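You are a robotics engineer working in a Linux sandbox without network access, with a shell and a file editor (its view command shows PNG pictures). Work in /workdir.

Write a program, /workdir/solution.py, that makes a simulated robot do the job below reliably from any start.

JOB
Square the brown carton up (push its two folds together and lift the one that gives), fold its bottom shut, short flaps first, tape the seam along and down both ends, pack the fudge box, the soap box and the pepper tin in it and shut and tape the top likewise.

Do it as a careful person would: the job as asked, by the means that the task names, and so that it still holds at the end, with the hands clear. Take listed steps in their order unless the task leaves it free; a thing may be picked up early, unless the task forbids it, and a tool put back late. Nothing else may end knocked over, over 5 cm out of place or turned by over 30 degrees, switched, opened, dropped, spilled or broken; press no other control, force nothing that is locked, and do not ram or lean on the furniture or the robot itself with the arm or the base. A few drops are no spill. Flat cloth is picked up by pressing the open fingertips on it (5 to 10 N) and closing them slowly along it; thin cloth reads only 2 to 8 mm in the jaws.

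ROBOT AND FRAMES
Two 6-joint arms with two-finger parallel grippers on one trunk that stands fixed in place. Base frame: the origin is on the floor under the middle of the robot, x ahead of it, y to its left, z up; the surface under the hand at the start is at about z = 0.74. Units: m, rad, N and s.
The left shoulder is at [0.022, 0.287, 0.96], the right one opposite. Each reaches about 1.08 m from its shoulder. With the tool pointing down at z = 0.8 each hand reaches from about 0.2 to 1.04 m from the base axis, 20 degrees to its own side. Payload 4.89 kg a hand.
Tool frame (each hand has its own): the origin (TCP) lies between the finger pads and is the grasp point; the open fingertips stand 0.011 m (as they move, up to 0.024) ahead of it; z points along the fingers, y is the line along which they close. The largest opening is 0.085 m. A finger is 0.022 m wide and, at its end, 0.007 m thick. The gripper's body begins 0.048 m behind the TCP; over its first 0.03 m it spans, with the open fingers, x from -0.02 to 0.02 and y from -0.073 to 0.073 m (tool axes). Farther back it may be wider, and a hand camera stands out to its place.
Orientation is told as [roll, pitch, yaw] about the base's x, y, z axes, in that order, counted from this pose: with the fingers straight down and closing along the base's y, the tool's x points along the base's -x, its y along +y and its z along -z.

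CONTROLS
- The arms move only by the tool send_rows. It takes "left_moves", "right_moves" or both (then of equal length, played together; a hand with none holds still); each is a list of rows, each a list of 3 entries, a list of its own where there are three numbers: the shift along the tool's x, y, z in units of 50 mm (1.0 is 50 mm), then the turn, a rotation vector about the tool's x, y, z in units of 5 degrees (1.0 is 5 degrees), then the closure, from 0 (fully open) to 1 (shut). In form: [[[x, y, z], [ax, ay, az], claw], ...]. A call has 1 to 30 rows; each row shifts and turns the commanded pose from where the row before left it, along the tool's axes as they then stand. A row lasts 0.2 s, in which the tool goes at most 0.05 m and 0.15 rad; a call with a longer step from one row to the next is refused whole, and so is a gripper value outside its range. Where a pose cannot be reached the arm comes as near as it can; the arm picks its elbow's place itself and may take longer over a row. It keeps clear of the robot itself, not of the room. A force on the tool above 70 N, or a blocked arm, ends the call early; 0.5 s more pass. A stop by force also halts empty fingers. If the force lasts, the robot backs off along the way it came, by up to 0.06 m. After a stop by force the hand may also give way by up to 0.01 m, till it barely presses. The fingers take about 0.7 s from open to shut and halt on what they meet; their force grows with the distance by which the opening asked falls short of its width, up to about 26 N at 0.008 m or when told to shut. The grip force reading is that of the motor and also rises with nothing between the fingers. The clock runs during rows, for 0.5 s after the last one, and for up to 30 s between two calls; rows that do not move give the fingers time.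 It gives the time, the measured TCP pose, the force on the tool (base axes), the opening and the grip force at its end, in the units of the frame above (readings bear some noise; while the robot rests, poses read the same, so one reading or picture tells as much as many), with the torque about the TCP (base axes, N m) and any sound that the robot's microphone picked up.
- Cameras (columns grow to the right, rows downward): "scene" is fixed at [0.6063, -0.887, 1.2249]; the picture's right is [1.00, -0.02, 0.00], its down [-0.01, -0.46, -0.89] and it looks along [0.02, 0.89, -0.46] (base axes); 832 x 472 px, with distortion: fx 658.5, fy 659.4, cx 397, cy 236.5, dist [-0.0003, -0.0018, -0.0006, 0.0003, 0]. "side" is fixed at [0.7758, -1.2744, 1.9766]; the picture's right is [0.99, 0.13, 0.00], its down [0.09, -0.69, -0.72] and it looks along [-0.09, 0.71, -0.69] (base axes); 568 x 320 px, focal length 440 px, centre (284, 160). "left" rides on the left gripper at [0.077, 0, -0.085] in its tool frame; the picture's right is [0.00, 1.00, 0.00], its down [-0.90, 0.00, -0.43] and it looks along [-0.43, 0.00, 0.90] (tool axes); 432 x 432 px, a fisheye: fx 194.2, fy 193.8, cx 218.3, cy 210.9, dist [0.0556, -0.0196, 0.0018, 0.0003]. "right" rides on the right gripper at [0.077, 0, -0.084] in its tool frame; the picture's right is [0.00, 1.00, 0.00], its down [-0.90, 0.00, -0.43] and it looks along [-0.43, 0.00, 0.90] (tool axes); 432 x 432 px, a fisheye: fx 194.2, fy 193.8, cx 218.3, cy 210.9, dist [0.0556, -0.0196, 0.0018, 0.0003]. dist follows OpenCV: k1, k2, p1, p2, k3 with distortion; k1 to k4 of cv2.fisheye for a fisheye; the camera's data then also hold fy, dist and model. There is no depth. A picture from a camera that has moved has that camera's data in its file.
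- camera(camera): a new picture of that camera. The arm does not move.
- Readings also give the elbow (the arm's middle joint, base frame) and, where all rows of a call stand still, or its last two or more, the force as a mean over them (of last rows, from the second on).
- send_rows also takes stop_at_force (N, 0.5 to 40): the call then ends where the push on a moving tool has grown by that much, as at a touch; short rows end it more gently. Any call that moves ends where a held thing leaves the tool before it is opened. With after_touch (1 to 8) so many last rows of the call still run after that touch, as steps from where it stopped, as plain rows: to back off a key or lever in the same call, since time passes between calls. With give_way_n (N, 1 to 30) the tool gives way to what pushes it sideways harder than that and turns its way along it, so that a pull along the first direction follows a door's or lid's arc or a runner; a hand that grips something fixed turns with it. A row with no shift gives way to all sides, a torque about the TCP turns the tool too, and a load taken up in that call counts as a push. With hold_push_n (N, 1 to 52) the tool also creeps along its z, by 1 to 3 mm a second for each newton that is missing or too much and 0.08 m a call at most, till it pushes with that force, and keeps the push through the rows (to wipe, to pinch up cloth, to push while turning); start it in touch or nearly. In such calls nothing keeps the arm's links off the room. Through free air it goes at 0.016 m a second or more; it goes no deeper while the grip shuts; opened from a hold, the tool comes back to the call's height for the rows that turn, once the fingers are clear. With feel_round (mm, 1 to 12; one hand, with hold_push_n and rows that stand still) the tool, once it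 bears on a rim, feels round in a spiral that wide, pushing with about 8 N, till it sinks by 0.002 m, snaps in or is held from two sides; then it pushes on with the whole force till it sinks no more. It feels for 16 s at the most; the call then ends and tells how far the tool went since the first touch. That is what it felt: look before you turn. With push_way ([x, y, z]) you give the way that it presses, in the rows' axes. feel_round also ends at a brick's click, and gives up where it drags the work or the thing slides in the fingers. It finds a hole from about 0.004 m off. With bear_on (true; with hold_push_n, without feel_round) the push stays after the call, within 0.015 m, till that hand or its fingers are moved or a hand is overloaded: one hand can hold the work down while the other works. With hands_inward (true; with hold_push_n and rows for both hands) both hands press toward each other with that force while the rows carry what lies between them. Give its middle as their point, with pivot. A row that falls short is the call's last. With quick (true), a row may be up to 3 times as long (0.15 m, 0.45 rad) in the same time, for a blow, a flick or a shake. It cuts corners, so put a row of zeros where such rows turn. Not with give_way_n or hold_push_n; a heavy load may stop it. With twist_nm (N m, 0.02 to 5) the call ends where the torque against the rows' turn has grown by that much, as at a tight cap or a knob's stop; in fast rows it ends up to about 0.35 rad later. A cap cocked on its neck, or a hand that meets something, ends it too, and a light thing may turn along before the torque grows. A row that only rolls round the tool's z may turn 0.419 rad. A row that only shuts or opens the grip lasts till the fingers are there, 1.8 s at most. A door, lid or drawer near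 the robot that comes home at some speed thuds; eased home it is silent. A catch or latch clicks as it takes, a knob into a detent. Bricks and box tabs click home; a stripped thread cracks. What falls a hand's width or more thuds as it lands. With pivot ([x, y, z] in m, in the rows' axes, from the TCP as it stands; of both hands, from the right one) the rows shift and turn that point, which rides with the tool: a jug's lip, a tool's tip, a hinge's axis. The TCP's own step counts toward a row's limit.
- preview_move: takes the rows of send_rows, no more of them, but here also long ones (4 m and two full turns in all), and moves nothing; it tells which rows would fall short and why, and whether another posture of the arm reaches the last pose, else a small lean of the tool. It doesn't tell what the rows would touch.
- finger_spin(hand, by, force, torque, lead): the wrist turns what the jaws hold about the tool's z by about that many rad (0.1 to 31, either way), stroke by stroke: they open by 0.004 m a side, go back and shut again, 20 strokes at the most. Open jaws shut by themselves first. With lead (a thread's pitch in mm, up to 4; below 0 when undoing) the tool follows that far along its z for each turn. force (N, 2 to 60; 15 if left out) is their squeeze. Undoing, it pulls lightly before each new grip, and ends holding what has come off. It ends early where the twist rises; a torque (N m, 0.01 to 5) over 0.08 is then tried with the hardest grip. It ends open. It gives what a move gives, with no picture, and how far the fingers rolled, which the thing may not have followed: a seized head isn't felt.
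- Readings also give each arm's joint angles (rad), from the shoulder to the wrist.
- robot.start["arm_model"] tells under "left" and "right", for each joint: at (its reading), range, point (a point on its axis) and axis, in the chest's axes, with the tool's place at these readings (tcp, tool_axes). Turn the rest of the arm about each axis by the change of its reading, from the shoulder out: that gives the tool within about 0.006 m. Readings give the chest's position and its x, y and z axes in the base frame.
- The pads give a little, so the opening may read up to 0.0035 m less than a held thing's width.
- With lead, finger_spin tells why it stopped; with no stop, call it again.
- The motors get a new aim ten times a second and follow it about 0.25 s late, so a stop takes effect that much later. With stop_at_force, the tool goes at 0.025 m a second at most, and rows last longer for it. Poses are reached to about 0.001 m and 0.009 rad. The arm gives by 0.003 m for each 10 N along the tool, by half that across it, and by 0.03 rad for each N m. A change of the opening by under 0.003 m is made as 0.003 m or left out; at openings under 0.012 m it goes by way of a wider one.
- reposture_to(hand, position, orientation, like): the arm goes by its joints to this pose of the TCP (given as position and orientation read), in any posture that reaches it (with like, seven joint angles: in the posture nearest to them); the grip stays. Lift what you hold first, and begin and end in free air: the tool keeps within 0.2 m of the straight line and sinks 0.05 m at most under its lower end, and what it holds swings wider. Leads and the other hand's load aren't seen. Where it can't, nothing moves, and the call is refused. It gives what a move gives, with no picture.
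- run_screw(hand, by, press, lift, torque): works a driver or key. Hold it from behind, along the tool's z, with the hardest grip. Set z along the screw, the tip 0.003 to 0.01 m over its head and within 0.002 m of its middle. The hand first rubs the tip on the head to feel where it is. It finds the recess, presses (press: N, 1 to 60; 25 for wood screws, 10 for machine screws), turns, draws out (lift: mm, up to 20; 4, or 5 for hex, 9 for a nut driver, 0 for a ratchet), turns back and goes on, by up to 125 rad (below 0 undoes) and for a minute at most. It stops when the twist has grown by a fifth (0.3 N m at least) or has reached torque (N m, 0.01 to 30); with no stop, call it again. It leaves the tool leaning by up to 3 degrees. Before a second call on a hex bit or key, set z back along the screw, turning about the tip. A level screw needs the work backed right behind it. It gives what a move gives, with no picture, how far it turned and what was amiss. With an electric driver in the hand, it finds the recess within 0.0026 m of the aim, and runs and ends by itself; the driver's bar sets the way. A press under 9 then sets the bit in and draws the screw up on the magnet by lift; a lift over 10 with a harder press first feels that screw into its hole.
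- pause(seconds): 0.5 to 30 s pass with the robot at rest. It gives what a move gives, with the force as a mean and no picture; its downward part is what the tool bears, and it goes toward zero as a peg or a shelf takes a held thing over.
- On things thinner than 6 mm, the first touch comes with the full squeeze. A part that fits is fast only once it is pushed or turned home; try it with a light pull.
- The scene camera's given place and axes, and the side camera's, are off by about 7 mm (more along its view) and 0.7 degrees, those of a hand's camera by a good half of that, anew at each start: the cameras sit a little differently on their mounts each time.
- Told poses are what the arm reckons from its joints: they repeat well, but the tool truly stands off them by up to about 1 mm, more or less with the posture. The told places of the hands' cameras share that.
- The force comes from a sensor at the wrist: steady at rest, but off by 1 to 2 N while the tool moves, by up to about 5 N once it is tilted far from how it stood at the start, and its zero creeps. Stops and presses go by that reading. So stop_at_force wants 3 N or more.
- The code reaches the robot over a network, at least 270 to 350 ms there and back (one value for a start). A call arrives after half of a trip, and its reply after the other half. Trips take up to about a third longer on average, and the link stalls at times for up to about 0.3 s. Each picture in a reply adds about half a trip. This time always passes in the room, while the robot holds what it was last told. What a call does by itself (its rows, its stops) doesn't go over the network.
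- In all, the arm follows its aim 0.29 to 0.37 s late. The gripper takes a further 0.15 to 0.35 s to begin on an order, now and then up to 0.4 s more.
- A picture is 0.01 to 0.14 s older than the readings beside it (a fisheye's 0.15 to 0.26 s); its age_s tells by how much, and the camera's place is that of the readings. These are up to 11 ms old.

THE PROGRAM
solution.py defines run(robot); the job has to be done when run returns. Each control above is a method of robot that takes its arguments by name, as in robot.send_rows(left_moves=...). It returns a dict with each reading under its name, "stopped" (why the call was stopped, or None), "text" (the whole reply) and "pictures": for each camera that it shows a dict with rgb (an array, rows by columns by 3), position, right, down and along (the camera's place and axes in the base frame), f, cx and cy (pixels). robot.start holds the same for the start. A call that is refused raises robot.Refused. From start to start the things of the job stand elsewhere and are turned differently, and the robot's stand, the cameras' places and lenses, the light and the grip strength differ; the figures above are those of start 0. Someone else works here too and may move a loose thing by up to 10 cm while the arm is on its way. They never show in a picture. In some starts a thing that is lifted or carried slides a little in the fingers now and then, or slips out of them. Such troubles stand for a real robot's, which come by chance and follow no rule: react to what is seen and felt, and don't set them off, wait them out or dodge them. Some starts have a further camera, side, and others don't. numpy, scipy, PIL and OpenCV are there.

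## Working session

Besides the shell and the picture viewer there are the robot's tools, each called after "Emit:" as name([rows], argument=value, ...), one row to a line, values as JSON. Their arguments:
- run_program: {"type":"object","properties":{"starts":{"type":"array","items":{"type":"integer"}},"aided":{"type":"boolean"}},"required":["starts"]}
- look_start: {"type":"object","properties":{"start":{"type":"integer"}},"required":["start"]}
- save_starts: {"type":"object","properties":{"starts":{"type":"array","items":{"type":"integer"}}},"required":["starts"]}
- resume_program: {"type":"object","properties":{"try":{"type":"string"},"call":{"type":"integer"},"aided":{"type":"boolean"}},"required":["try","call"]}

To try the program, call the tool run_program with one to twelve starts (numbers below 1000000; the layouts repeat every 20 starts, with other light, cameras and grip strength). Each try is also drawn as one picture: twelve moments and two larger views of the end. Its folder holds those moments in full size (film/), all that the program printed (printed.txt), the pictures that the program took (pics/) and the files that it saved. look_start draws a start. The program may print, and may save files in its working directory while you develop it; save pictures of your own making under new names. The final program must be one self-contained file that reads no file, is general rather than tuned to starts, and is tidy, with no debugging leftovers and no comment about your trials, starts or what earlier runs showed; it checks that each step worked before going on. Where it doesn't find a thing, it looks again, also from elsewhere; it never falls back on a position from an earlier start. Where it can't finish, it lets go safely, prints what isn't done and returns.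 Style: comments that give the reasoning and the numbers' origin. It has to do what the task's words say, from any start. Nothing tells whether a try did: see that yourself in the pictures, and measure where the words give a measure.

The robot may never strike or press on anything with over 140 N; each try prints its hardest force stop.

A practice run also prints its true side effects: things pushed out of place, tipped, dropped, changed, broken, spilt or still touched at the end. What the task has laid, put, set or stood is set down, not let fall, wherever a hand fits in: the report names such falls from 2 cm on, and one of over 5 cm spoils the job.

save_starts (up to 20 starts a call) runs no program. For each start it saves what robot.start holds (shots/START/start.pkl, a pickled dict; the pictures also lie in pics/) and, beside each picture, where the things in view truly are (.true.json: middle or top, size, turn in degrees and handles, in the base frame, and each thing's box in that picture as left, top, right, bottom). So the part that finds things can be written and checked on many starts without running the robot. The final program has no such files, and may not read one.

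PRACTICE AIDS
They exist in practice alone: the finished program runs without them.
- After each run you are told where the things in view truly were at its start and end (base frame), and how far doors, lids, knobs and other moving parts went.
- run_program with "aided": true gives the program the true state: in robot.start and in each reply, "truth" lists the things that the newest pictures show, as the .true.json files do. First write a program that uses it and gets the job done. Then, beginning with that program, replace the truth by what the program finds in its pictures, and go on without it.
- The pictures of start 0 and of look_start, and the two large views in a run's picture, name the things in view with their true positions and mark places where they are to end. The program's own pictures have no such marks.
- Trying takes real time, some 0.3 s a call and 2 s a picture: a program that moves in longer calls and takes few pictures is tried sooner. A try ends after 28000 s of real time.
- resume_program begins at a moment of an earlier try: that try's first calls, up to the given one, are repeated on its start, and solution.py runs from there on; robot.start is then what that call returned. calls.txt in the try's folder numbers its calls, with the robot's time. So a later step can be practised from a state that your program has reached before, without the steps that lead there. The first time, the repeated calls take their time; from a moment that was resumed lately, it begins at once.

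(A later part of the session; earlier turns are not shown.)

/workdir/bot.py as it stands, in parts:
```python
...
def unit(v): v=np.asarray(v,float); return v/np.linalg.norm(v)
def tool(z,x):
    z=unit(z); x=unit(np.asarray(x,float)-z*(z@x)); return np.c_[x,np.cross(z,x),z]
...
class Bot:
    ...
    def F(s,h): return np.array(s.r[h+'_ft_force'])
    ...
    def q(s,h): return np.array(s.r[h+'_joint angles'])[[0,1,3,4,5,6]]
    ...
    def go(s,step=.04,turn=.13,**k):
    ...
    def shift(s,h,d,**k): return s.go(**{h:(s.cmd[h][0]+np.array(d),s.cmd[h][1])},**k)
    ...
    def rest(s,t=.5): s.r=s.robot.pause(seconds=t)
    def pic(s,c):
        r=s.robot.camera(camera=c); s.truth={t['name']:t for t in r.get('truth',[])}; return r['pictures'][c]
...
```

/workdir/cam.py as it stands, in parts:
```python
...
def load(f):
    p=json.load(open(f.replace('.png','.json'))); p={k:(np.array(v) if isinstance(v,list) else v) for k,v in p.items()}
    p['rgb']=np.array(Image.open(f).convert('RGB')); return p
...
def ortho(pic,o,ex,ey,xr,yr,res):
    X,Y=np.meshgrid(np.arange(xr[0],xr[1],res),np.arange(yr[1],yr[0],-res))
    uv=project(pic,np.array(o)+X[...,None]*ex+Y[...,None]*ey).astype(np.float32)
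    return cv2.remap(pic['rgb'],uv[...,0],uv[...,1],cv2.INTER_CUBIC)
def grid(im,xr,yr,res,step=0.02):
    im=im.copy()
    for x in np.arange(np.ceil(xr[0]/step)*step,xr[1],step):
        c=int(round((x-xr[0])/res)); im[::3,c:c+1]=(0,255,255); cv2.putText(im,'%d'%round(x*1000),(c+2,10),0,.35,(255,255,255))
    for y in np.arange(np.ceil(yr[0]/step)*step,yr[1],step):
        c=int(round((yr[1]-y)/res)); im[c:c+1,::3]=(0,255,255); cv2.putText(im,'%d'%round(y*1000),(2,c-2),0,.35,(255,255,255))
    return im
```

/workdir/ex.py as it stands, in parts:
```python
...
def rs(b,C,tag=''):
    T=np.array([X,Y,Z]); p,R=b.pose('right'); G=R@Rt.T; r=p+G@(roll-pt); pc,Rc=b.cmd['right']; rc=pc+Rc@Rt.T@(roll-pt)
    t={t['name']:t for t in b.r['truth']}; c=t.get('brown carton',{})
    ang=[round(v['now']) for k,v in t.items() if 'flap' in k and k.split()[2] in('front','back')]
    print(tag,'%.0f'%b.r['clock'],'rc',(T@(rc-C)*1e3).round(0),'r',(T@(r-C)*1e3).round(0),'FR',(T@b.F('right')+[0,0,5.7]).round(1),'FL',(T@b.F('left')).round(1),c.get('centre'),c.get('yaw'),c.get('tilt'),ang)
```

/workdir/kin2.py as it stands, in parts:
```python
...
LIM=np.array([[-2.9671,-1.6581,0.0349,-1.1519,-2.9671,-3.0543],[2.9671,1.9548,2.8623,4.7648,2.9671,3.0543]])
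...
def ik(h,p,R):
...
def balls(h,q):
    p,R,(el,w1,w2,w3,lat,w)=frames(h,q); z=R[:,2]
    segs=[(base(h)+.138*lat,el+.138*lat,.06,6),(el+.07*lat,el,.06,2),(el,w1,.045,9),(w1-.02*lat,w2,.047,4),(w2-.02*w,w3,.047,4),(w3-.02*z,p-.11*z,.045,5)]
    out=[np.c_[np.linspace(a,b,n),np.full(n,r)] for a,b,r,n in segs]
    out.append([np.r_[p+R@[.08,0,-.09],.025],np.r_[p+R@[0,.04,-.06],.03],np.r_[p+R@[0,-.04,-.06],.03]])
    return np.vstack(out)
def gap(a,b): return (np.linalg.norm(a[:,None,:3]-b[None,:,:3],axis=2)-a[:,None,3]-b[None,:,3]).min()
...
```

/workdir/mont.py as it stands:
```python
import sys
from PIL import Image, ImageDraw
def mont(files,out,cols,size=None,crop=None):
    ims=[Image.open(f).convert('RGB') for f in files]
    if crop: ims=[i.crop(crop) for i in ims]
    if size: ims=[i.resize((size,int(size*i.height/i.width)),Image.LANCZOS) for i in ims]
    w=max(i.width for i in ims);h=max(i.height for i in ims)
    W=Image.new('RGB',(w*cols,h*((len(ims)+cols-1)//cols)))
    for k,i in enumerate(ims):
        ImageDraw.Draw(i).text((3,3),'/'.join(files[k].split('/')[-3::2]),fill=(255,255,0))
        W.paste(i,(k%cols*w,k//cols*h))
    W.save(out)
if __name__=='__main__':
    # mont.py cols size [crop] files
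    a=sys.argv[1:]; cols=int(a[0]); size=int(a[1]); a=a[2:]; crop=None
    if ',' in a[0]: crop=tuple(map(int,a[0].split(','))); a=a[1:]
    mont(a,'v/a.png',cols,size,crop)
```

View /workdir/v/a.png

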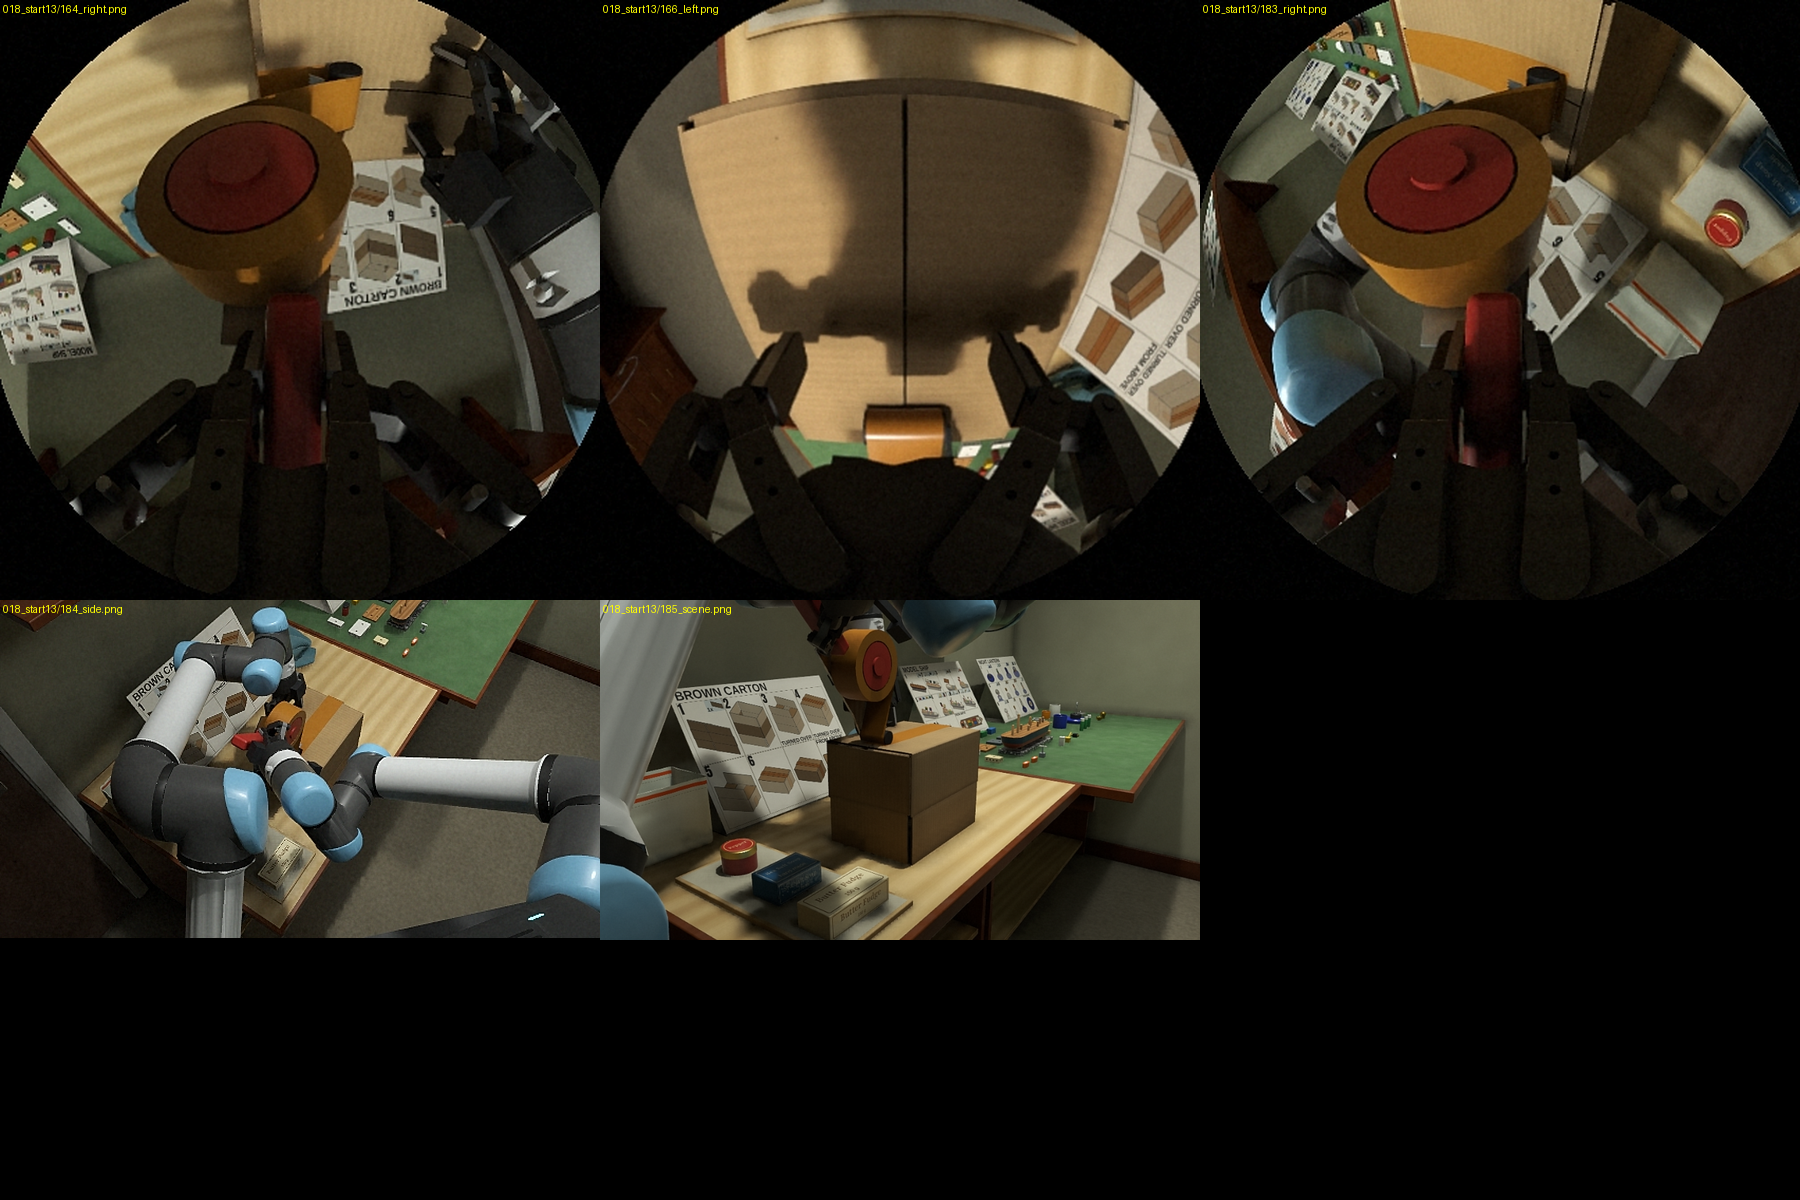

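```bash
cd /workdir
cat > t2.py <<'E'
from bot import *
from kin2 import ik,balls,gap,LIM,fk
Rt=tool(np.array([1,0,-1.]),np.array([1,0,1.])); pt=np.array([-.052,-.017,0.002]); roll=np.array([.141,-.050,0])
GUN=np.array([[u,-.017,0,.018] for u in (-.14,-.11,-.08,-.04)]+[[.038,.006,0,.055],[.1,-.035,0,.03],[.135,-.045,0,.028]])
def gp(r,th,X):
    Y=np.cross(Z,X); t=np.radians(th); w=-Y; u=np.cos(t)*-Z+np.sin(t)*X; G=np.c_[u,np.cross(w,u),w]
    return r+G@(pt-roll),G@Rt
def gunballs(p,R): return np.c_[p+(GUN[:,:3]-pt)@(R@Rt.T).T,GUN[:,3]]
def room(B,tb):
    a,s0,t0=tb; X=np.array([np.cos(a),np.sin(a),0]); Y=np.cross(Z,X)
    P=np.c_[B[:,:3]@X-s0,B[:,:3]@Y-t0,B[:,2]]
    def box(lo,hi): return (np.linalg.norm(np.maximum(np.maximum(np.array(lo)-P,P-hi),0),axis=1)-B[:,3]).min()
    return dict(shelf=box([0,.40,1.36],[2,.7,1.46]),leaf=min(box([.2,.34,0],[.75,.7,.85]),box([.2,.39,0],[.75,.7,1.01])),tab=box([0,0,0],[.25,.7,.80]),bag=box([0,.4,0],[.2,.7,.87]))
def hold2(C,X,x=0,lean=10):
    Y=np.cross(Z,X); l=np.radians(lean); R=tool(-Z*np.cos(l)-Y*np.sin(l),Y); return C+x*X+.068*Y+.0525*Z-.012*R[:,2],R
def ok(q): return -1 if q is None else min((q-LIM[0]).min(),(LIM[1]-q).min(),q[2]-.2)
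if __name__=='__main__':
    tb=(np.radians(-45),.068,.262)
    for hd,C in ((-45,[.6645,-.0355]),(-30,[.6645,-.0355]),(-15,[.6645,-.0355]),(0,[.6645,-.0355]),(-45,[.72,-.1]),(-30,[.72,-.1]),(-15,[.72,-.1]),(-30,[.6,.02]),(-15,[.6,.02])):
      for cz in (.876,.7935):
        X=np.array([np.cos(np.radians(hd)),np.sin(np.radians(hd)),0]); Cc=np.r_[C,cz]
        ql=ik('left',*hold2(Cc,X)); 
        if ql is None: print(hd,C,'left no'); continue
        BL=balls('left',ql); o=[]
        for x,z,th in ((.15,0,-10),(0,.065,0),(-.06,.065,31),(-.09,.065,44),(-.137,.055,43),(-.137,0,43)):
            P=gp(Cc+x*X+z*Z,th,X); q=ik('right',*P)
            if q is None: o.append('  --  '); continue
            o.append('%.2f/%3.0f/%3.0f'%(ok(q),1e3*gap(BL,balls('right',q)),1e3*gap(BL,gunballs(*P))))
        print(hd,C,cz,'L%.2f'%ok(ql),'sh%.0f'%(1e3*room(BL,tb)['shelf']),*o)
E
python t2.py
```

```text
-45 [0.6645, -0.0355] 0.876 L0.85 sh122 1.29/157/117 1.18/ 61/  5 1.06/ 28/ 11 0.84/ 32/ 42 0.79/  6/ 64 0.79/ 26/ 65
-45 [0.6645, -0.0355] 0.7935 L0.96 sh161 1.29/157/117 1.06/ 61/  5 0.96/ 28/ 11 0.84/ 55/ 42 0.79/ 22/ 64 0.79/ 51/ 65
-30 [0.6645, -0.0355] 0.876 L0.99 sh123 1.00/157/117 1.26/ 75/  5 0.91/ 55/ 11 0.83/ 81/ 42 0.82/109/ 69 0.76/125/ 65
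-30 [0.6645, -0.0355] 0.7935 L1.08 sh156 1.10/157/117 1.13/ 75/  5 0.80/ 55/ 11 0.75/ 81/ 42 0.74/109/ 69 0.71/125/ 65
-15 [0.6645, -0.0355] 0.876 L1.11 sh126 0.63/157/117 1.28/ 79/  5 0.82/ 86/ 11 0.64/106/ 42 0.59/129/ 71 0.53/143/ 65
-15 [0.6645, -0.0355] 0.7935 L1.20 sh156 0.77/157/117 1.25/ 79/  5 0.71/ 86/ 11 0.55/106/ 42 0.50/129/ 71 0.47/143/ 65
0 [0.6645, -0.0355] 0.876 L1.22 sh134 -0.05/157/117 1.10/ 79/  5 0.80/110/ 11 0.54/137/ 42 0.45/158/ 71 0.37/169/ 65
0 [0.6645, -0.0355] 0.7935 L1.31 sh162 0.31/157/117 1.25/ 79/  5 0.68/110/ 11 0.43/137/ 42 0.34/158/ 71 0.30/169/ 65
-45 [0.72, -0.1] 0.876 L0.37 sh128 1.11/157/117 1.26/ 65/  5 1.03/ 33/ 11 0.97/ 56/ 42 0.91/ 21/ 59 0.91/ 21/ 65
-45 [0.72, -0.1] 0.7935 L0.53 sh196 1.20/157/117 1.14/ 65/  5 0.93/ 33/ 11 0.92/ 51/ 42 0.91/ 22/ 64 0.91/ 48/ 65
-30 [0.72, -0.1] 0.876 L0.59 sh132 0.78/157/117 1.30/ 77/  5 0.90/ 61/ 11 0.78/ 85/ 42 0.75/112/ 71 0.69/128/ 65
-30 [0.72, -0.1] 0.7935 L0.71 sh178 0.89/157/117 1.23/ 77/  5 0.80/ 61/ 11 0.70/ 85/ 42 0.67/112/ 71 0.64/128/ 65
-15 [0.72, -0.1] 0.876 L0.76 sh138 0.29/157/117 1.15/ 79/  5 0.84/ 92/ 11 0.63/112/ 42 0.56/135/ 71 0.49/148/ 65
-15 [0.72, -0.1] 0.7935 L0.86 sh171 0.49/157/117 1.29/ 79/  5 0.73/ 92/ 11 0.53/112/ 42 0.46/135/ 71 0.43/148/ 65
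-30 [0.6, 0.02] 0.876 L1.22 sh120 1.20/157/117 1.16/ 73/  5 0.92/ 49/ 11 0.88/ 77/ 42 0.89/ 94/ 67 0.83/109/ 65
-30 [0.6, 0.02] 0.7935 L1.22 sh149 1.29/157/117 1.04/ 73/  5 0.81/ 49/ 11 0.80/ 77/ 42 0.81/101/ 67 0.79/118/ 65
-15 [0.6, 0.02] 0.876 L1.26 sh128 0.89/157/117 1.26/ 79/  5 0.80/ 80/ 11 0.67/100/ 42 0.64/125/ 71 0.58/139/ 65
-15 [0.6, 0.02] 0.7935 L1.17 sh156 1.01/157/117 1.14/ 79/  5 0.69/ 80/ 11 0.58/100/ 42 0.55/125/ 71 0.52/139/ 65
```

```bash
cd /workdir; sed -i 's/^GUN=.*/GUN=np.array([[u,-.017,0,.018] for u in (-.14,-.11,-.08,-.04)]+[[.038+.03*np.cos(a),.006+.03*np.sin(a),0,.03] for a in range(6)]+[[.1,-.035,0,.03],[.135,-.045,0,.028]])/' t2.py; cat > t1.py <<'E'
from t2 import *
tb=(np.radians(-45),.068,.262)
for hd in (-45,-25):
  for x0,ln in ((0,10),(0,20),(.06,10),(.06,20),(.06,28)):
    X=np.array([np.cos(np.radians(hd)),np.sin(np.radians(hd)),0]); Cc=np.r_[.6645,-.0355,.876]
    ql=ik('left',*hold2(Cc,X,x0,ln)); BL=balls('left',ql); o=[]
    for x,z,th in ((0,.065,0),(-.03,.065,18),(-.045,.065,25),(-.06,.065,31),(-.09,.065,44),(-.11,.065,20),(-.137,.055,43),(-.137,0,43)):
        P=gp(Cc+x*X+z*Z,th,X); q=ik('right',*P)
        o.append('%3.0f/%3.0f'%(1e3*gap(BL,balls('right',q)),1e3*gap(BL,gunballs(*P))))
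    print(hd,x0,ln,'L%.2f'%ok(ql),{k:round(v*1e3) for k,v in room(BL,tb).items()},*o)
E
python t1.py
```

```text
-45 0 10 L0.85 {'shelf': 122, 'leaf': 18, 'tab': 212, 'bag': 235}  61/ 19  30/  2  31/ -4  28/ 16  32/ 45  28/ 16   6/ 62  26/ 66
-45 0 20 L0.79 {'shelf': 114, 'leaf': 4, 'tab': 209, 'bag': 228}  94/ 36  68/ 34  68/ 34  66/ 38  34/ 56  66/ 47  10/ 80  26/ 74
-45 0.06 10 L0.54 {'shelf': 127, 'leaf': 18, 'tab': 235, 'bag': 281}  39/ 18  32/  4  34/ 27  51/ 45  -4/ 49  53/ 51 -34/ 39  -7/ 75
-45 0.06 20 L0.45 {'shelf': 129, 'leaf': 4, 'tab': 228, 'bag': 274}  74/ 34  69/ 40  72/ 49  86/ 61  -0/ 61  88/ 74 -29/ 31  -5/ 62
-45 0.06 28 L0.37 {'shelf': 135, 'leaf': -4, 'tab': 221, 'bag': 266} 102/ 42  99/ 50 102/ 58  87/ 70   3/ 40  81/ 84 -30/  6  -5/ 35
-25 0 10 L1.03 {'shelf': 123, 'leaf': 28, 'tab': 199, 'bag': 208}  78/ 19  67/ 16  69/ 15  65/ 21  88/ 46  65/ 34 114/ 74 130/ 66
-25 0 20 L1.05 {'shelf': 114, 'leaf': 15, 'tab': 194, 'bag': 190} 116/ 36 102/ 34 106/ 34 101/ 38 120/ 56 102/ 47 142/ 83 155/ 74
-25 0.06 10 L0.76 {'shelf': 126, 'leaf': 8, 'tab': 231, 'bag': 248}  71/ 18  69/ 23  68/ 37  78/ 51 126/ 72  79/ 66 105/ 83 132/116
-25 0.06 20 L0.78 {'shelf': 120, 'leaf': -6, 'tab': 226, 'bag': 233} 109/ 34 105/ 40 104/ 49 113/ 61 136/ 94 114/ 76 113/ 86 141/122
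-25 0.06 28 L0.79 {'shelf': 118, 'leaf': -14, 'tab': 221, 'bag': 222} 137/ 42 133/ 50 132/ 58 140/ 70 141/ 98 141/ 84 119/ 87 144/123
```

```bash
cd /workdir; cat > t1.py <<'E'
from t2 import *
tb=(np.radians(-45),.068,.262); hd=-45
X=np.array([np.cos(np.radians(hd)),np.sin(np.radians(hd)),0]); Cc=np.r_[.6645,-.0355,.876]; Y=np.cross(Z,X)
for x0,ln,lx in ((0,20,0),(0,20,15),(-.03,20,15),(0,25,25),(0,20,-15)):
    R=tool(-Z-Y*np.tan(np.radians(ln))+X*np.tan(np.radians(lx)),Y); P=Cc+x0*X+.068*Y+.0525*Z-.012*R[:,2],R
    ql=ik('left',*P); BL=balls('left',ql); o=[]
    for x,z,th in ((0,.065,0),(-.06,.065,5),(-.11,.065,20),(-.137,.055,38),(-.137,0,38),(-.137,0,43),(-.137,0,10)):
        P=gp(Cc+x*X+z*Z,th,X); q=ik('right',*P)
        o.append('%3.0f/%3.0f'%(1e3*gap(BL,balls('right',q)),1e3*gap(BL,gunballs(*P))))
    print(x0,ln,lx,'L%.2f'%ok(ql),{k:round(v*1e3) for k,v in room(BL,tb).items()},*o)
E
python t1.py
```

```text
0 20 0 L0.79 {'shelf': 114, 'leaf': 4, 'tab': 209, 'bag': 228}  94/ 36  67/ 34  66/ 47  20/ 77  41/ 67  26/ 74  80/ 39
0 20 15 L0.91 {'shelf': 119, 'leaf': 5, 'tab': 190, 'bag': 210} 120/ 35  80/ 32  62/ 26  52/ 45  72/ 56  54/ 63  68/ 26
-0.03 20 15 L0.88 {'shelf': 115, 'leaf': 5, 'tab': 175, 'bag': 190} 128/ 38  93/ 33  56/ 31  59/ 43  68/ 41  69/ 45  65/ 32
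0 25 25 L0.84 {'shelf': 121, 'leaf': 1, 'tab': 175, 'bag': 197} 141/ 39 111/ 38  72/ 43  67/ 40  72/ 57  65/ 63  70/ 36
0 20 -15 L0.36 {'shelf': 116, 'leaf': 5, 'tab': 226, 'bag': 246}  76/ 34  74/ 34  87/ 51 -21/ 33  -9/ 54 -12/ 51 106/ 47
```

```bash
cd /workdir; cat > solution.py <<'E'
import sys; sys.path.insert(0,'/workdir')
from ex import *
import ex as E
def run(robot):
    b=Bot(robot); b.claw['left']=0
    C=np.array([0.6645,-0.0355,0.876])
    b.cmd['right']=gp(C+.06*X+.062*Z,-10)
    b.pic('side'); b.rest(); rs(b,C)
    def to(x,z,th=-10,step=.003,tag=''): b.go(right=gp(C+x*X+z*Z,th),step=step,turn=.04); rs(b,C,tag)
    z=.062
    def reg(f=8):
        nonlocal z
        z+=np.clip((b.F('right')[2]+5.7-f)*.0005,-.002,.002)
    d=unit(Y-X); l=np.radians(33); R=tool(-Z*np.cos(l)-d*np.sin(l),d); p=C+.0*X+.064*Y+(.0525+.003)*Z-R@[.011,0,.022]
    b.go(left=[(b.cmd['left'][0]+.03*Y+.01*Z,R,.55),(p+.01*Z,R)]); b.go(left=(p,R),step=.005); rs(b,C,'left')
    for k in range(9):
        if b.F('left')[2]>18: break
        b.shift('left',-.0025*Z)
    rs(b,C,'left')
    for x,th in ((.02,-10),(-.02,-5),(-.06,5),(-.09,22),(-.11,42)): reg(); to(x,z,th,step=.006,tag='top')
    b.pic('right')
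    for x,z in ((-.122,z),(-.128,.055),(-.129,.048),(-.129,.04)): to(x,z,42,tag='corner')
    x=-.129
    for z in (.03,.02,.01,.0):
        x+=np.clip((b.F('right')@X+6.5)*.001,-.003,.003); to(x,z,42,step=.004,tag='wall')
    b.pic('right'); b.pic('scene')
    for th in (36,30,24,18,12):
        to(x,0,th,tag='cut%d'%th)
        if abs(b.F('right')@X)>10: x-=.004
    b.pic('right'); b.pic('scene')
E
```

```text
(no output)
```

Emit:
resume_program(try="018_start13", call=128, aided=true)

```text
start 13: the program ran to its end; ended at 339 s after 33 calls; force stops 0; side effects: carton back bottom is still touched; tape gun is still touched; picture: runs/019_start13/film.png
truly, at the start (base frame, m): brown carton middle [0.633, -0.018, 0.742], turned -45.0 degrees; fudge box middle [0.385, 0.103, 0.767], turned -45.0 degrees; brown carton inside top [0.601, -0.049, 0.828], turned -45.0 degrees; soap box middle [0.463, 0.18, 0.766], turned -45.0 degrees; pepper tin middle [0.541, 0.258, 0.768], turned -45.0 degrees; brown carton back bottom flap middle [0.687, -0.204, 0.752], turned to 0.0 degrees (shut 90.0, open 0.0); brown carton right bottom flap middle [0.714, -0.226, 0.745], turned to -0.0 degrees (shut 90.0, open 0.0); brown carton back wall middle [0.753, -0.138, 0.752], turned to 178.0 degrees (shut 90.0, open 0.0); open gear bag middle [0.654, 0.421, 0.794]; brown carton back top flap middle [0.819, -0.071, 0.752], turned to 0.0 degrees (shut 90.0, open 0.0); brown carton front bottom flap middle [0.567, -0.084, 0.742], turned to 0.0 degrees (shut 90.0, open 0.0); narrow board middle [0.463, 0.18, 0.744], turned -45.0 degrees; brown carton left bottom flap middle [0.544, -0.056, 0.749], turned to 0.0 degrees (shut 90.0, open 0.0); red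 tape gun middle [0.936, -0.301, 0.769], turned 45.0 degrees; brown carton left wall middle [0.608, 0.007, 0.749], turned to 2.0 degrees (shut 90.0, open 0.0); brown carton front top flap middle [0.699, 0.049, 0.742], turned to 0.0 degrees (shut 90.0, open 0.0)
truly, at the end (base frame, m): brown carton middle [0.606, -0.096, 0.876], turned -45.0 degrees; fudge box middle [0.385, 0.103, 0.767], turned -45.0 degrees; brown carton inside top [0.667, -0.034, 0.921], turned -45.0 degrees; soap box middle [0.463, 0.18, 0.766], turned -45.0 degrees; pepper tin middle [0.541, 0.258, 0.768], turned -45.0 degrees; brown carton back bottom flap middle [0.698, -0.003, 0.927], turned to 90.4 degrees (shut 90.0, open 0.0); red tape gun middle [0.578, 0.05, 1.056], turned -47.0 degrees; brown carton back wall middle [0.728, 0.027, 0.876], turned to 90.1 degrees (shut 90.0, open 0.0); brown carton left bottom flap middle [0.611, 0.021, 0.921], turned to 92.4 degrees (shut 90.0, open 0.0); brown carton right bottom flap middle [0.723, -0.09, 0.921], turned to 92.6 degrees (shut 90.0, open 0.0); brown carton front bottom flap middle [0.636, -0.065, 0.927], turned to 90.3 degrees (shut 90.0, open 0.0); brown carton left wall middle [0.581, 0.052, 0.876], turned to 89.9 degrees (shut 90.0, open 0.0); brown carton left top flap middle [0.581, 0.052, 0.786], turned to -0.0 degrees (shut 90.0, open 0.0); brown carton right top flap middle [0.754, -0.12, 0.786], turned to -0.0 degrees (shut 90.0, open 0.0); brown carton front top flap middle [0.605, -0.096, 0.783], turned to -1.0 degrees (shut 90.0, open 0.0); carton leaflet middle [0.908, 0.223, 0.873], turned -45.0 degrees
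truly, parts that move: brown carton back bottom flap turns from 90 (shut) to 0 (open) degrees: 0 at the start, 0 to 90.4 on the way, 90.4 at the end; brown carton right bottom flap turns from 90 (shut) to 0 (open) degrees: -0 at the start, -0 to 92.7 on the way, 92.6 at the end; brown carton back wall turns from 90 (shut) to 0 (open) degrees: 178 at the start, 90.1 to 178 on the way, 90.1 at the end; brown carton back top flap turns from 90 (shut) to 0 (open) degrees: 0 at the start, 0 to 0 on the way, 0 at the end; brown carton front bottom flap turns from 90 (shut) to 0 (open) degrees: 0 at the start, 0 to 90.4 on the way, 90.3 at the end; brown carton left bottom flap turns from 90 (shut) to 0 (open) degrees: 0 at the start, 0 to 92.6 on the way, 92.4 at the end; brown carton left wall turns from 90 (shut) to 0 (open) degrees: 2 at the start, 2 to 89.9 on the way, 89.9 at the end; brown carton front top flap turns from 90 (shut) to 0 (open) degrees: 0 at the start, -1 to 0.5 on the way, -1 at the end
top 301 rc [-20.   0.  58.] r [-23.  -0.  65.] FR [ 2.7 -1.   8.1] FL [-1.8 -0.4 20.8] [0.604, -0.096, 0.876] -45.0 90 [90, 90, 0]
  ! 304.3 ['heard: rip']
top 304 rc [-60.   0.  58.] r [-61.  -1.  64.] FR [ 1.7 -1.1  5. ] FL [-1.8 -0.3 20.8] [0.604, -0.096, 0.876] -45.0 90 [90, 90, 0]
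  ! 308.3 ['heard: rip, rip']
top 308 rc [-90.   0.  57.] r [-91.  -0.  63.] FR [ 1.3 -1.5  6.1] FL [-1.5 -0.5 20.9] [0.604, -0.096, 0.876] -45.0 90 [90, 90, 0]
  ! 312.2 ['heard: rip']
top 312 rc [-110.    0.   56.] r [-112.   -0.   61.] FR [ 1.8 -1.2  2. ] FL [-1.5 -0.8 21. ] [0.604, -0.096, 0.876] -45.0 90 [90, 90, 0]
corner 314 rc [-122.    0.   56.] r [-124.   -1.   61.] FR [ 1.2 -1.2  1.1] FL [-2.  -0.3 21.2] [0.604, -0.096, 0.876] -45.0 90 [90, 90, 0]
corner 316 rc [-128.    0.   55.] r [-131.   -0.   60.] FR [ 1.8 -1.2 -0.2] FL [-1.7 -0.7 21. ] [0.604, -0.096, 0.876] -45.0 90 [90, 90, 0]
corner 318 rc [-129.   -0.   48.] r [-131.   -0.   55.] FR [-1.  -0.8  4.3] FL [-1.3 -0.5 21.3] [0.604, -0.096, 0.876] -45.0 90 [90, 90, 0]
corner 319 rc [-129.    0.   40.] r [-132.    0.   55.] FR [-6.8 -1.3 17.4] FL [-0.7 -0.6 20.6] [0.604, -0.096, 0.876] -45.0 90 [90, 90, 0]
wall 321 rc [-129.    0.   30.] r [-133.    3.   53.] FR [-12.9  -0.4  30.5] FL [-0.1 -2.  19.8] [0.604, -0.097, 0.876] -45.0 90 [90, 90, 0]
  ! 322.4 ['heard: rip']
wall 322 rc [-132.    0.   20.] r [-136.    0.   25.] FR [ 0.6 -1.5 -0.1] FL [-1.8 -0.8 20.8] [0.605, -0.096, 0.876] -45.0 90 [90, 90, 0]
  ! 323.9 ['heard: snap, rip, snap']
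wall 324 rc [-129.    0.   10.] r [-136.    0.   20.] FR [-6.3 -2.2 10. ] FL [-0.9 -0.4 20.1] [0.605, -0.096, 0.876] -45.0 90 [90, 90, 0]
wall 326 rc [-129.    0.   -0.] r [-136.    3.   19.] FR [-13.   -2.1  24.2] FL [ 0.   0.6 20.1] [0.605, -0.096, 0.876] -45.0 90 [90, 90, -1]
cut36 329 rc [-129.    0.    0.] r [-138.    4.   20.] FR [-15.5  -2.2  27. ] FL [ 0.   1.1 19.4] [0.606, -0.096, 0.876] -45.0 90 [90, 90, -1]
cut30 331 rc [-133.    0.    0.] r [-140.    5.   22.] FR [-13.6  -4.2  29.8] FL [-0.1  1.5 19.3] [0.606, -0.096, 0.876] -45.0 90 [90, 90, -1]
cut24 333 rc [-137.    0.    0.] r [-143.    6.   24.] FR [-12.   -3.5  32.6] FL [-0.2  1.9 18.7] [0.606, -0.096, 0.876] -45.0 90 [90, 90, -1]
cut18 335 rc [-141.    0.    0.] r [-145.    7.   26.] FR [-8.6 -2.6 35.9] FL [-0.4  1.8 19. ] [0.606, -0.096, 0.876] -45.0 90 [90, 90, -1]
cut12 338 rc [-141.    0.    0.] r [-146.    8.   29.] FR [-6.6 -3.3 41.8] FL [-0.4  2.1 18.9] [0.606, -0.096, 0.876] -45.0 90 [90, 90, -1]
```

```bash
cd /workdir; tail -34 runs/019_start13/calls.txt | tr '\n' ';'; python mont.py 3 600 170,0,390,170 $(ls runs/019_start13/pics/*right.png | tail -3); cp v/a.png v/b.png;  python mont.py 2 800 150,0,550,330 $(ls runs/019_start13/pics/*scene.png | tail -2); python -c "
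from PIL import Image
a=Image.open('v/a.png');b=Image.open('v/b.png');W=Image.new('RGB',(1800,a.height+b.height));W.paste(b,(0,0));W.paste(a,(0,b.height));W.save('v/a.png')"
```

```text
128 280.9 s camera;129 281.4 s camera;130 282.9 s pause;131 285.7 s send_rows;132 287.2 s send_rows;133 288.4 s send_rows;134 289.6 s send_rows;135 290.8 s send_rows;136 291.9 s send_rows;137 293.1 s send_rows;138 295.4 s send_rows;139 297.7 s send_rows;140 300.7 s send_rows;141 304.3 s send_rows;142 308.3 s send_rows;143 312.2 s send_rows;144 312.6 s camera;145 314.5 s send_rows;146 316.1 s send_rows;147 317.6 s send_rows;148 319.2 s send_rows;149 320.8 s send_rows;150 322.4 s send_rows;151 323.9 s send_rows;152 325.5 s send_rows;153 325.8 s camera;154 326.3 s camera;155 328.8 s send_rows;156 331.0 s send_rows;157 333.2 s send_rows;158 335.4 s send_rows;159 337.7 s send_rows;160 338.0 s camera;161 338.5 s camera;
```

View /workdir/v/a.png

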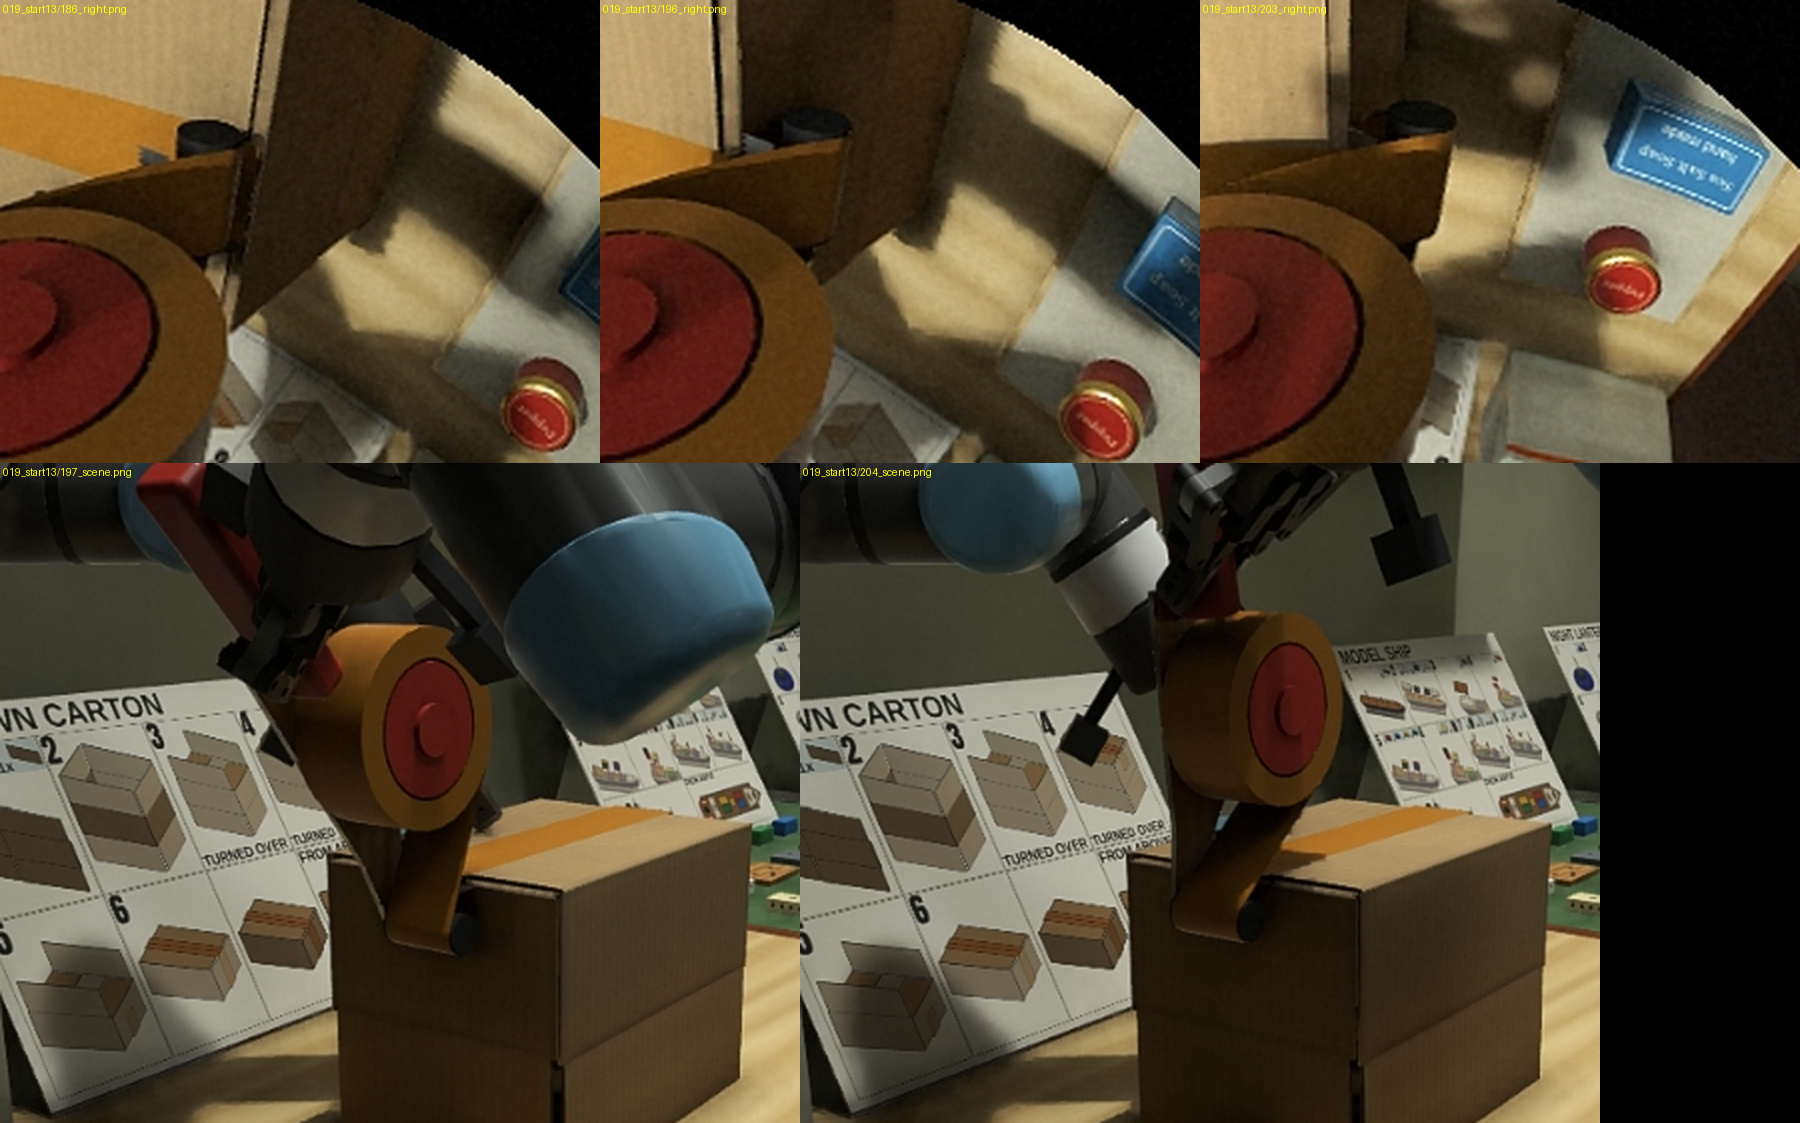

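```bash
cd /workdir
cat > t1.py <<'E'
from cam import *
from ex import *
g=np.array([0.936,-0.301,0.]); out=[]
p=load('runs/009_start13/pics/002_right.png')
for z in (.744,.793):
    xr,yr=(.06,.18),(-.09,.03); im=ortho(p,g+z*Z,Y,-X,xr,yr,.0002); out.append(grid(im,xr,yr,.0002,.01))
row1=np.hstack(out); out=[]
for f in ('runs/019_start13/pics/186_right.png','runs/016_start13/pics/133_right.png'):
    p=load(f); Cc=np.array([[0,1,0],[-.903,0,-.43],[-.43,0,.903]])
    R=Rot.from_matrix(np.c_[p['right'],p['down'],p['along']]@Cc).as_matrix(); tcp=p['position']-R@[.077,0,-.084]; G=R@Rt.T; o=tcp-G@pt
    im=ortho(p,o+.024*G[:,2],G[:,0],G[:,1],xr,yr,.0002); out.append(grid((255*(im/255)**.6).astype(np.uint8),xr,yr,.0002,.01))
Image.fromarray(np.vstack([row1,np.hstack(out)])).save('v/a.png')
E
python t1.py
```

```text
(no output)
```

View /workdir/v/a.png

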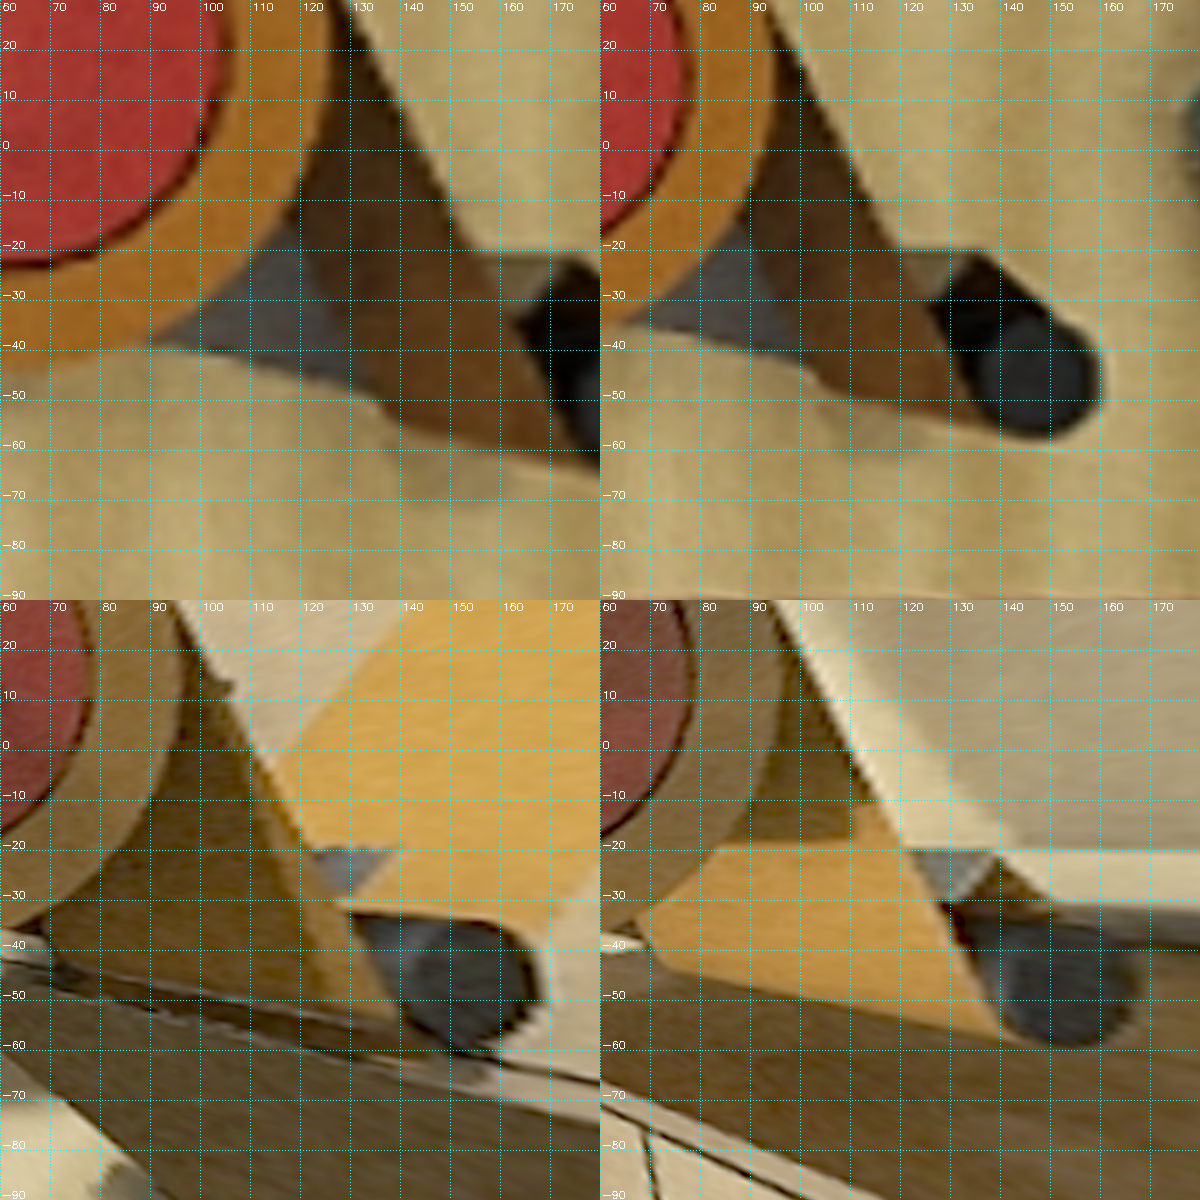

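```bash
cd /workdir; sed -i 's/roll=np.array(\[.141,-.05[04],0\])/roll=np.array([.141,-.049,0])/' t2.py ex.py
cat > t1.py <<'E'
from t2 import *
tb=(np.radians(-45),.068,.262)
for hd in (-45,-35,-25,-15):
  X=np.array([np.cos(np.radians(hd)),np.sin(np.radians(hd)),0]); Cc=np.r_[.6645,-.0355,.876]; Y=np.cross(Z,X)
  for x0,az,ln in ((0,45,33),(0,45,42),(0,20,25),(0.04,30,30)):
    d=Y*np.cos(np.radians(az))-X*np.sin(np.radians(az)); l=np.radians(ln); R=tool(-Z*np.cos(l)-d*np.sin(l),d); P=Cc+x0*X+.064*Y+.0525*Z-R@[.011,0,.022],R
    ql=ik('left',*P); BL=balls('left',ql); o=[]
    for x,z,th in ((0,.065,0),(-.06,.065,5),(-.11,.065,42),(-.11,.065,57),(-.137,.055,57),(-.137,-.01,57),(-.137,-.01,35)):
        P=gp(Cc+x*X+z*Z,th,X); q=ik('right',*P)
        o.append('%3.0f/%3.0f'%(1e3*gap(BL,balls('right',q)),1e3*gap(BL,gunballs(*P))))
    print(hd,x0,az,ln,'L%.2f'%ok(ql),{k:round(v*1e3) for k,v in room(BL,tb).items() if k<'t' and k>'c'},*o)
  P=gp(Cc-.137*X-.09*Z,57,X); q=ik('right',*P); print(q,ok(q),room(balls('right',q),tb),balls('right',q)[17:30:4])
E
python t1.py
```

```text
-45 0 45 33 L1.21 {'shelf': 119, 'leaf': 34} 126/ 33 101/  4  65/ 33  37/ 43  20/ 45  39/ 70  69/ 33
-45 0 45 42 L1.29 {'shelf': 119, 'leaf': 29} 148/ 43 134/ 11  82/ 36  43/ 41  22/ 51  41/ 66  82/ 32
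-45 0 20 25 L0.94 {'shelf': 109, 'leaf': 15} 112/ 38  75/ 18  46/ 46  14/ 58   3/ 80  20/ 83  74/ 48
-45 0.04 30 30 L0.90 {'shelf': 118, 'leaf': 18} 115/ 19  81/ 13  37/ 59   7/ 70  -6/ 85  11/113  64/ 73
[ 1.03    0.7947  1.7678  3.5158  2.4138 -0.6529] 0.5533283227683321 {'shelf': np.float64(0.4358239910203562), 'leaf': np.float64(0.20765183417031302), 'tab': np.float64(0.07751304651181837), 'bag': np.float64(0.234331642784296)} [[0.3437 0.0137 0.9297 0.047 ]
 [0.2057 0.083  0.9133 0.047 ]
 [0.2231 0.1409 1.0189 0.045 ]
 [0.363  0.1532 0.9603 0.045 ]]
-35 0 45 33 L1.33 {'shelf': 127, 'leaf': 51} 126/ 33 117/  4  86/ 33  94/ 44  93/ 55 109/ 70  84/ 33
-35 0 45 42 L1.25 {'shelf': 132, 'leaf': 47} 148/ 43 140/ 11 108/ 36 109/ 41  96/ 62 112/ 66 101/ 32
-35 0 20 25 L1.07 {'shelf': 111, 'leaf': 24} 114/ 38  94/ 18  98/ 46  92/ 58  81/ 80  96/ 83 112/ 48
-35 0.04 30 30 L1.04 {'shelf': 118, 'leaf': 24} 123/ 19 101/ 13 111/ 68  86/ 75  75/ 88  89/113 119/ 73
[ 0.9933  0.719   1.9898  3.7686  2.2348 -0.8077] 0.7322999087729856 {'shelf': np.float64(0.46601068991954964), 'leaf': np.float64(0.25391045993292327), 'tab': np.float64(0.07751304651181826), 'bag': np.float64(0.2920062681584509)} [[ 0.3193 -0.0586  0.924   0.047 ]
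 [ 0.185   0.0172  0.9065  0.047 ]
 [ 0.1992  0.0616  1.0189  0.045 ]
 [ 0.3348  0.098   0.9603  0.045 ]]
-25 0 45 33 L1.23 {'shelf': 137, 'leaf': 66} 126/ 33 119/  4 109/ 33 114/ 44 124/ 66 133/ 70 104/ 33
-25 0 45 42 L1.14 {'shelf': 146, 'leaf': 61} 148/ 43 140/ 11 130/ 36 133/ 41 138/ 62 137/ 66 124/ 32
-25 0 20 25 L1.19 {'shelf': 117, 'leaf': 38} 114/ 38 113/ 18 114/ 46 141/ 58 157/ 80 175/ 83 124/ 48
-25 0.04 30 30 L1.16 {'shelf': 122, 'leaf': 34} 123/ 19 122/ 13 130/ 72 155/ 79 147/ 97 167/113 132/ 73
[ 0.9113  0.6553  2.2023  3.9897  2.0062 -0.9449] 0.6599914050939195 {'shelf': np.float64(0.4973456690320346), 'leaf': np.float64(0.2967125670872235), 'tab': np.float64(0.07751304651181826), 'bag': np.float64(0.3448439845527034)} [[ 0.3018 -0.1408  0.9207  0.047 ]
 [ 0.1749 -0.0531  0.9026  0.047 ]
 [ 0.1894 -0.0207  1.0189  0.045 ]
 [ 0.3166  0.0387  0.9603  0.045 ]]
-15 0 45 33 L1.15 {'shelf': 150, 'leaf': 74} 126/ 33 119/  4 133/ 33 136/ 44 145/ 66 150/ 70 125/ 33
-15 0 45 42 L1.05 {'shelf': 160, 'leaf': 71} 148/ 43 140/ 11 154/ 36 157/ 41 162/ 62 157/ 66 147/ 32
-15 0 20 25 L1.29 {'shelf': 125, 'leaf': 56} 114/ 38 117/ 18 134/ 46 157/ 58 172/ 80 189/ 83 141/ 48
-15 0.04 30 30 L1.27 {'shelf': 128, 'leaf': 49} 123/ 19 126/ 13 150/ 72 172/ 79 187/104 198/113 149/ 73
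[ 0.7613  0.6123  2.4     4.1837  1.7093 -1.0821] 0.46231686616292533 {'shelf': np.float64(0.5278484413664771), 'leaf': np.float64(0.335290907668258), 'tab': np.float64(0.08040532424572652), 'bag': np.float64(0.38666466330073057)} [[ 0.2872 -0.2311  0.9191  0.047 ]
 [ 0.1754 -0.125   0.9006  0.047 ]
 [ 0.194  -0.1034  1.0189  0.045 ]
 [ 0.309  -0.0228  0.9603  0.045 ]]
```

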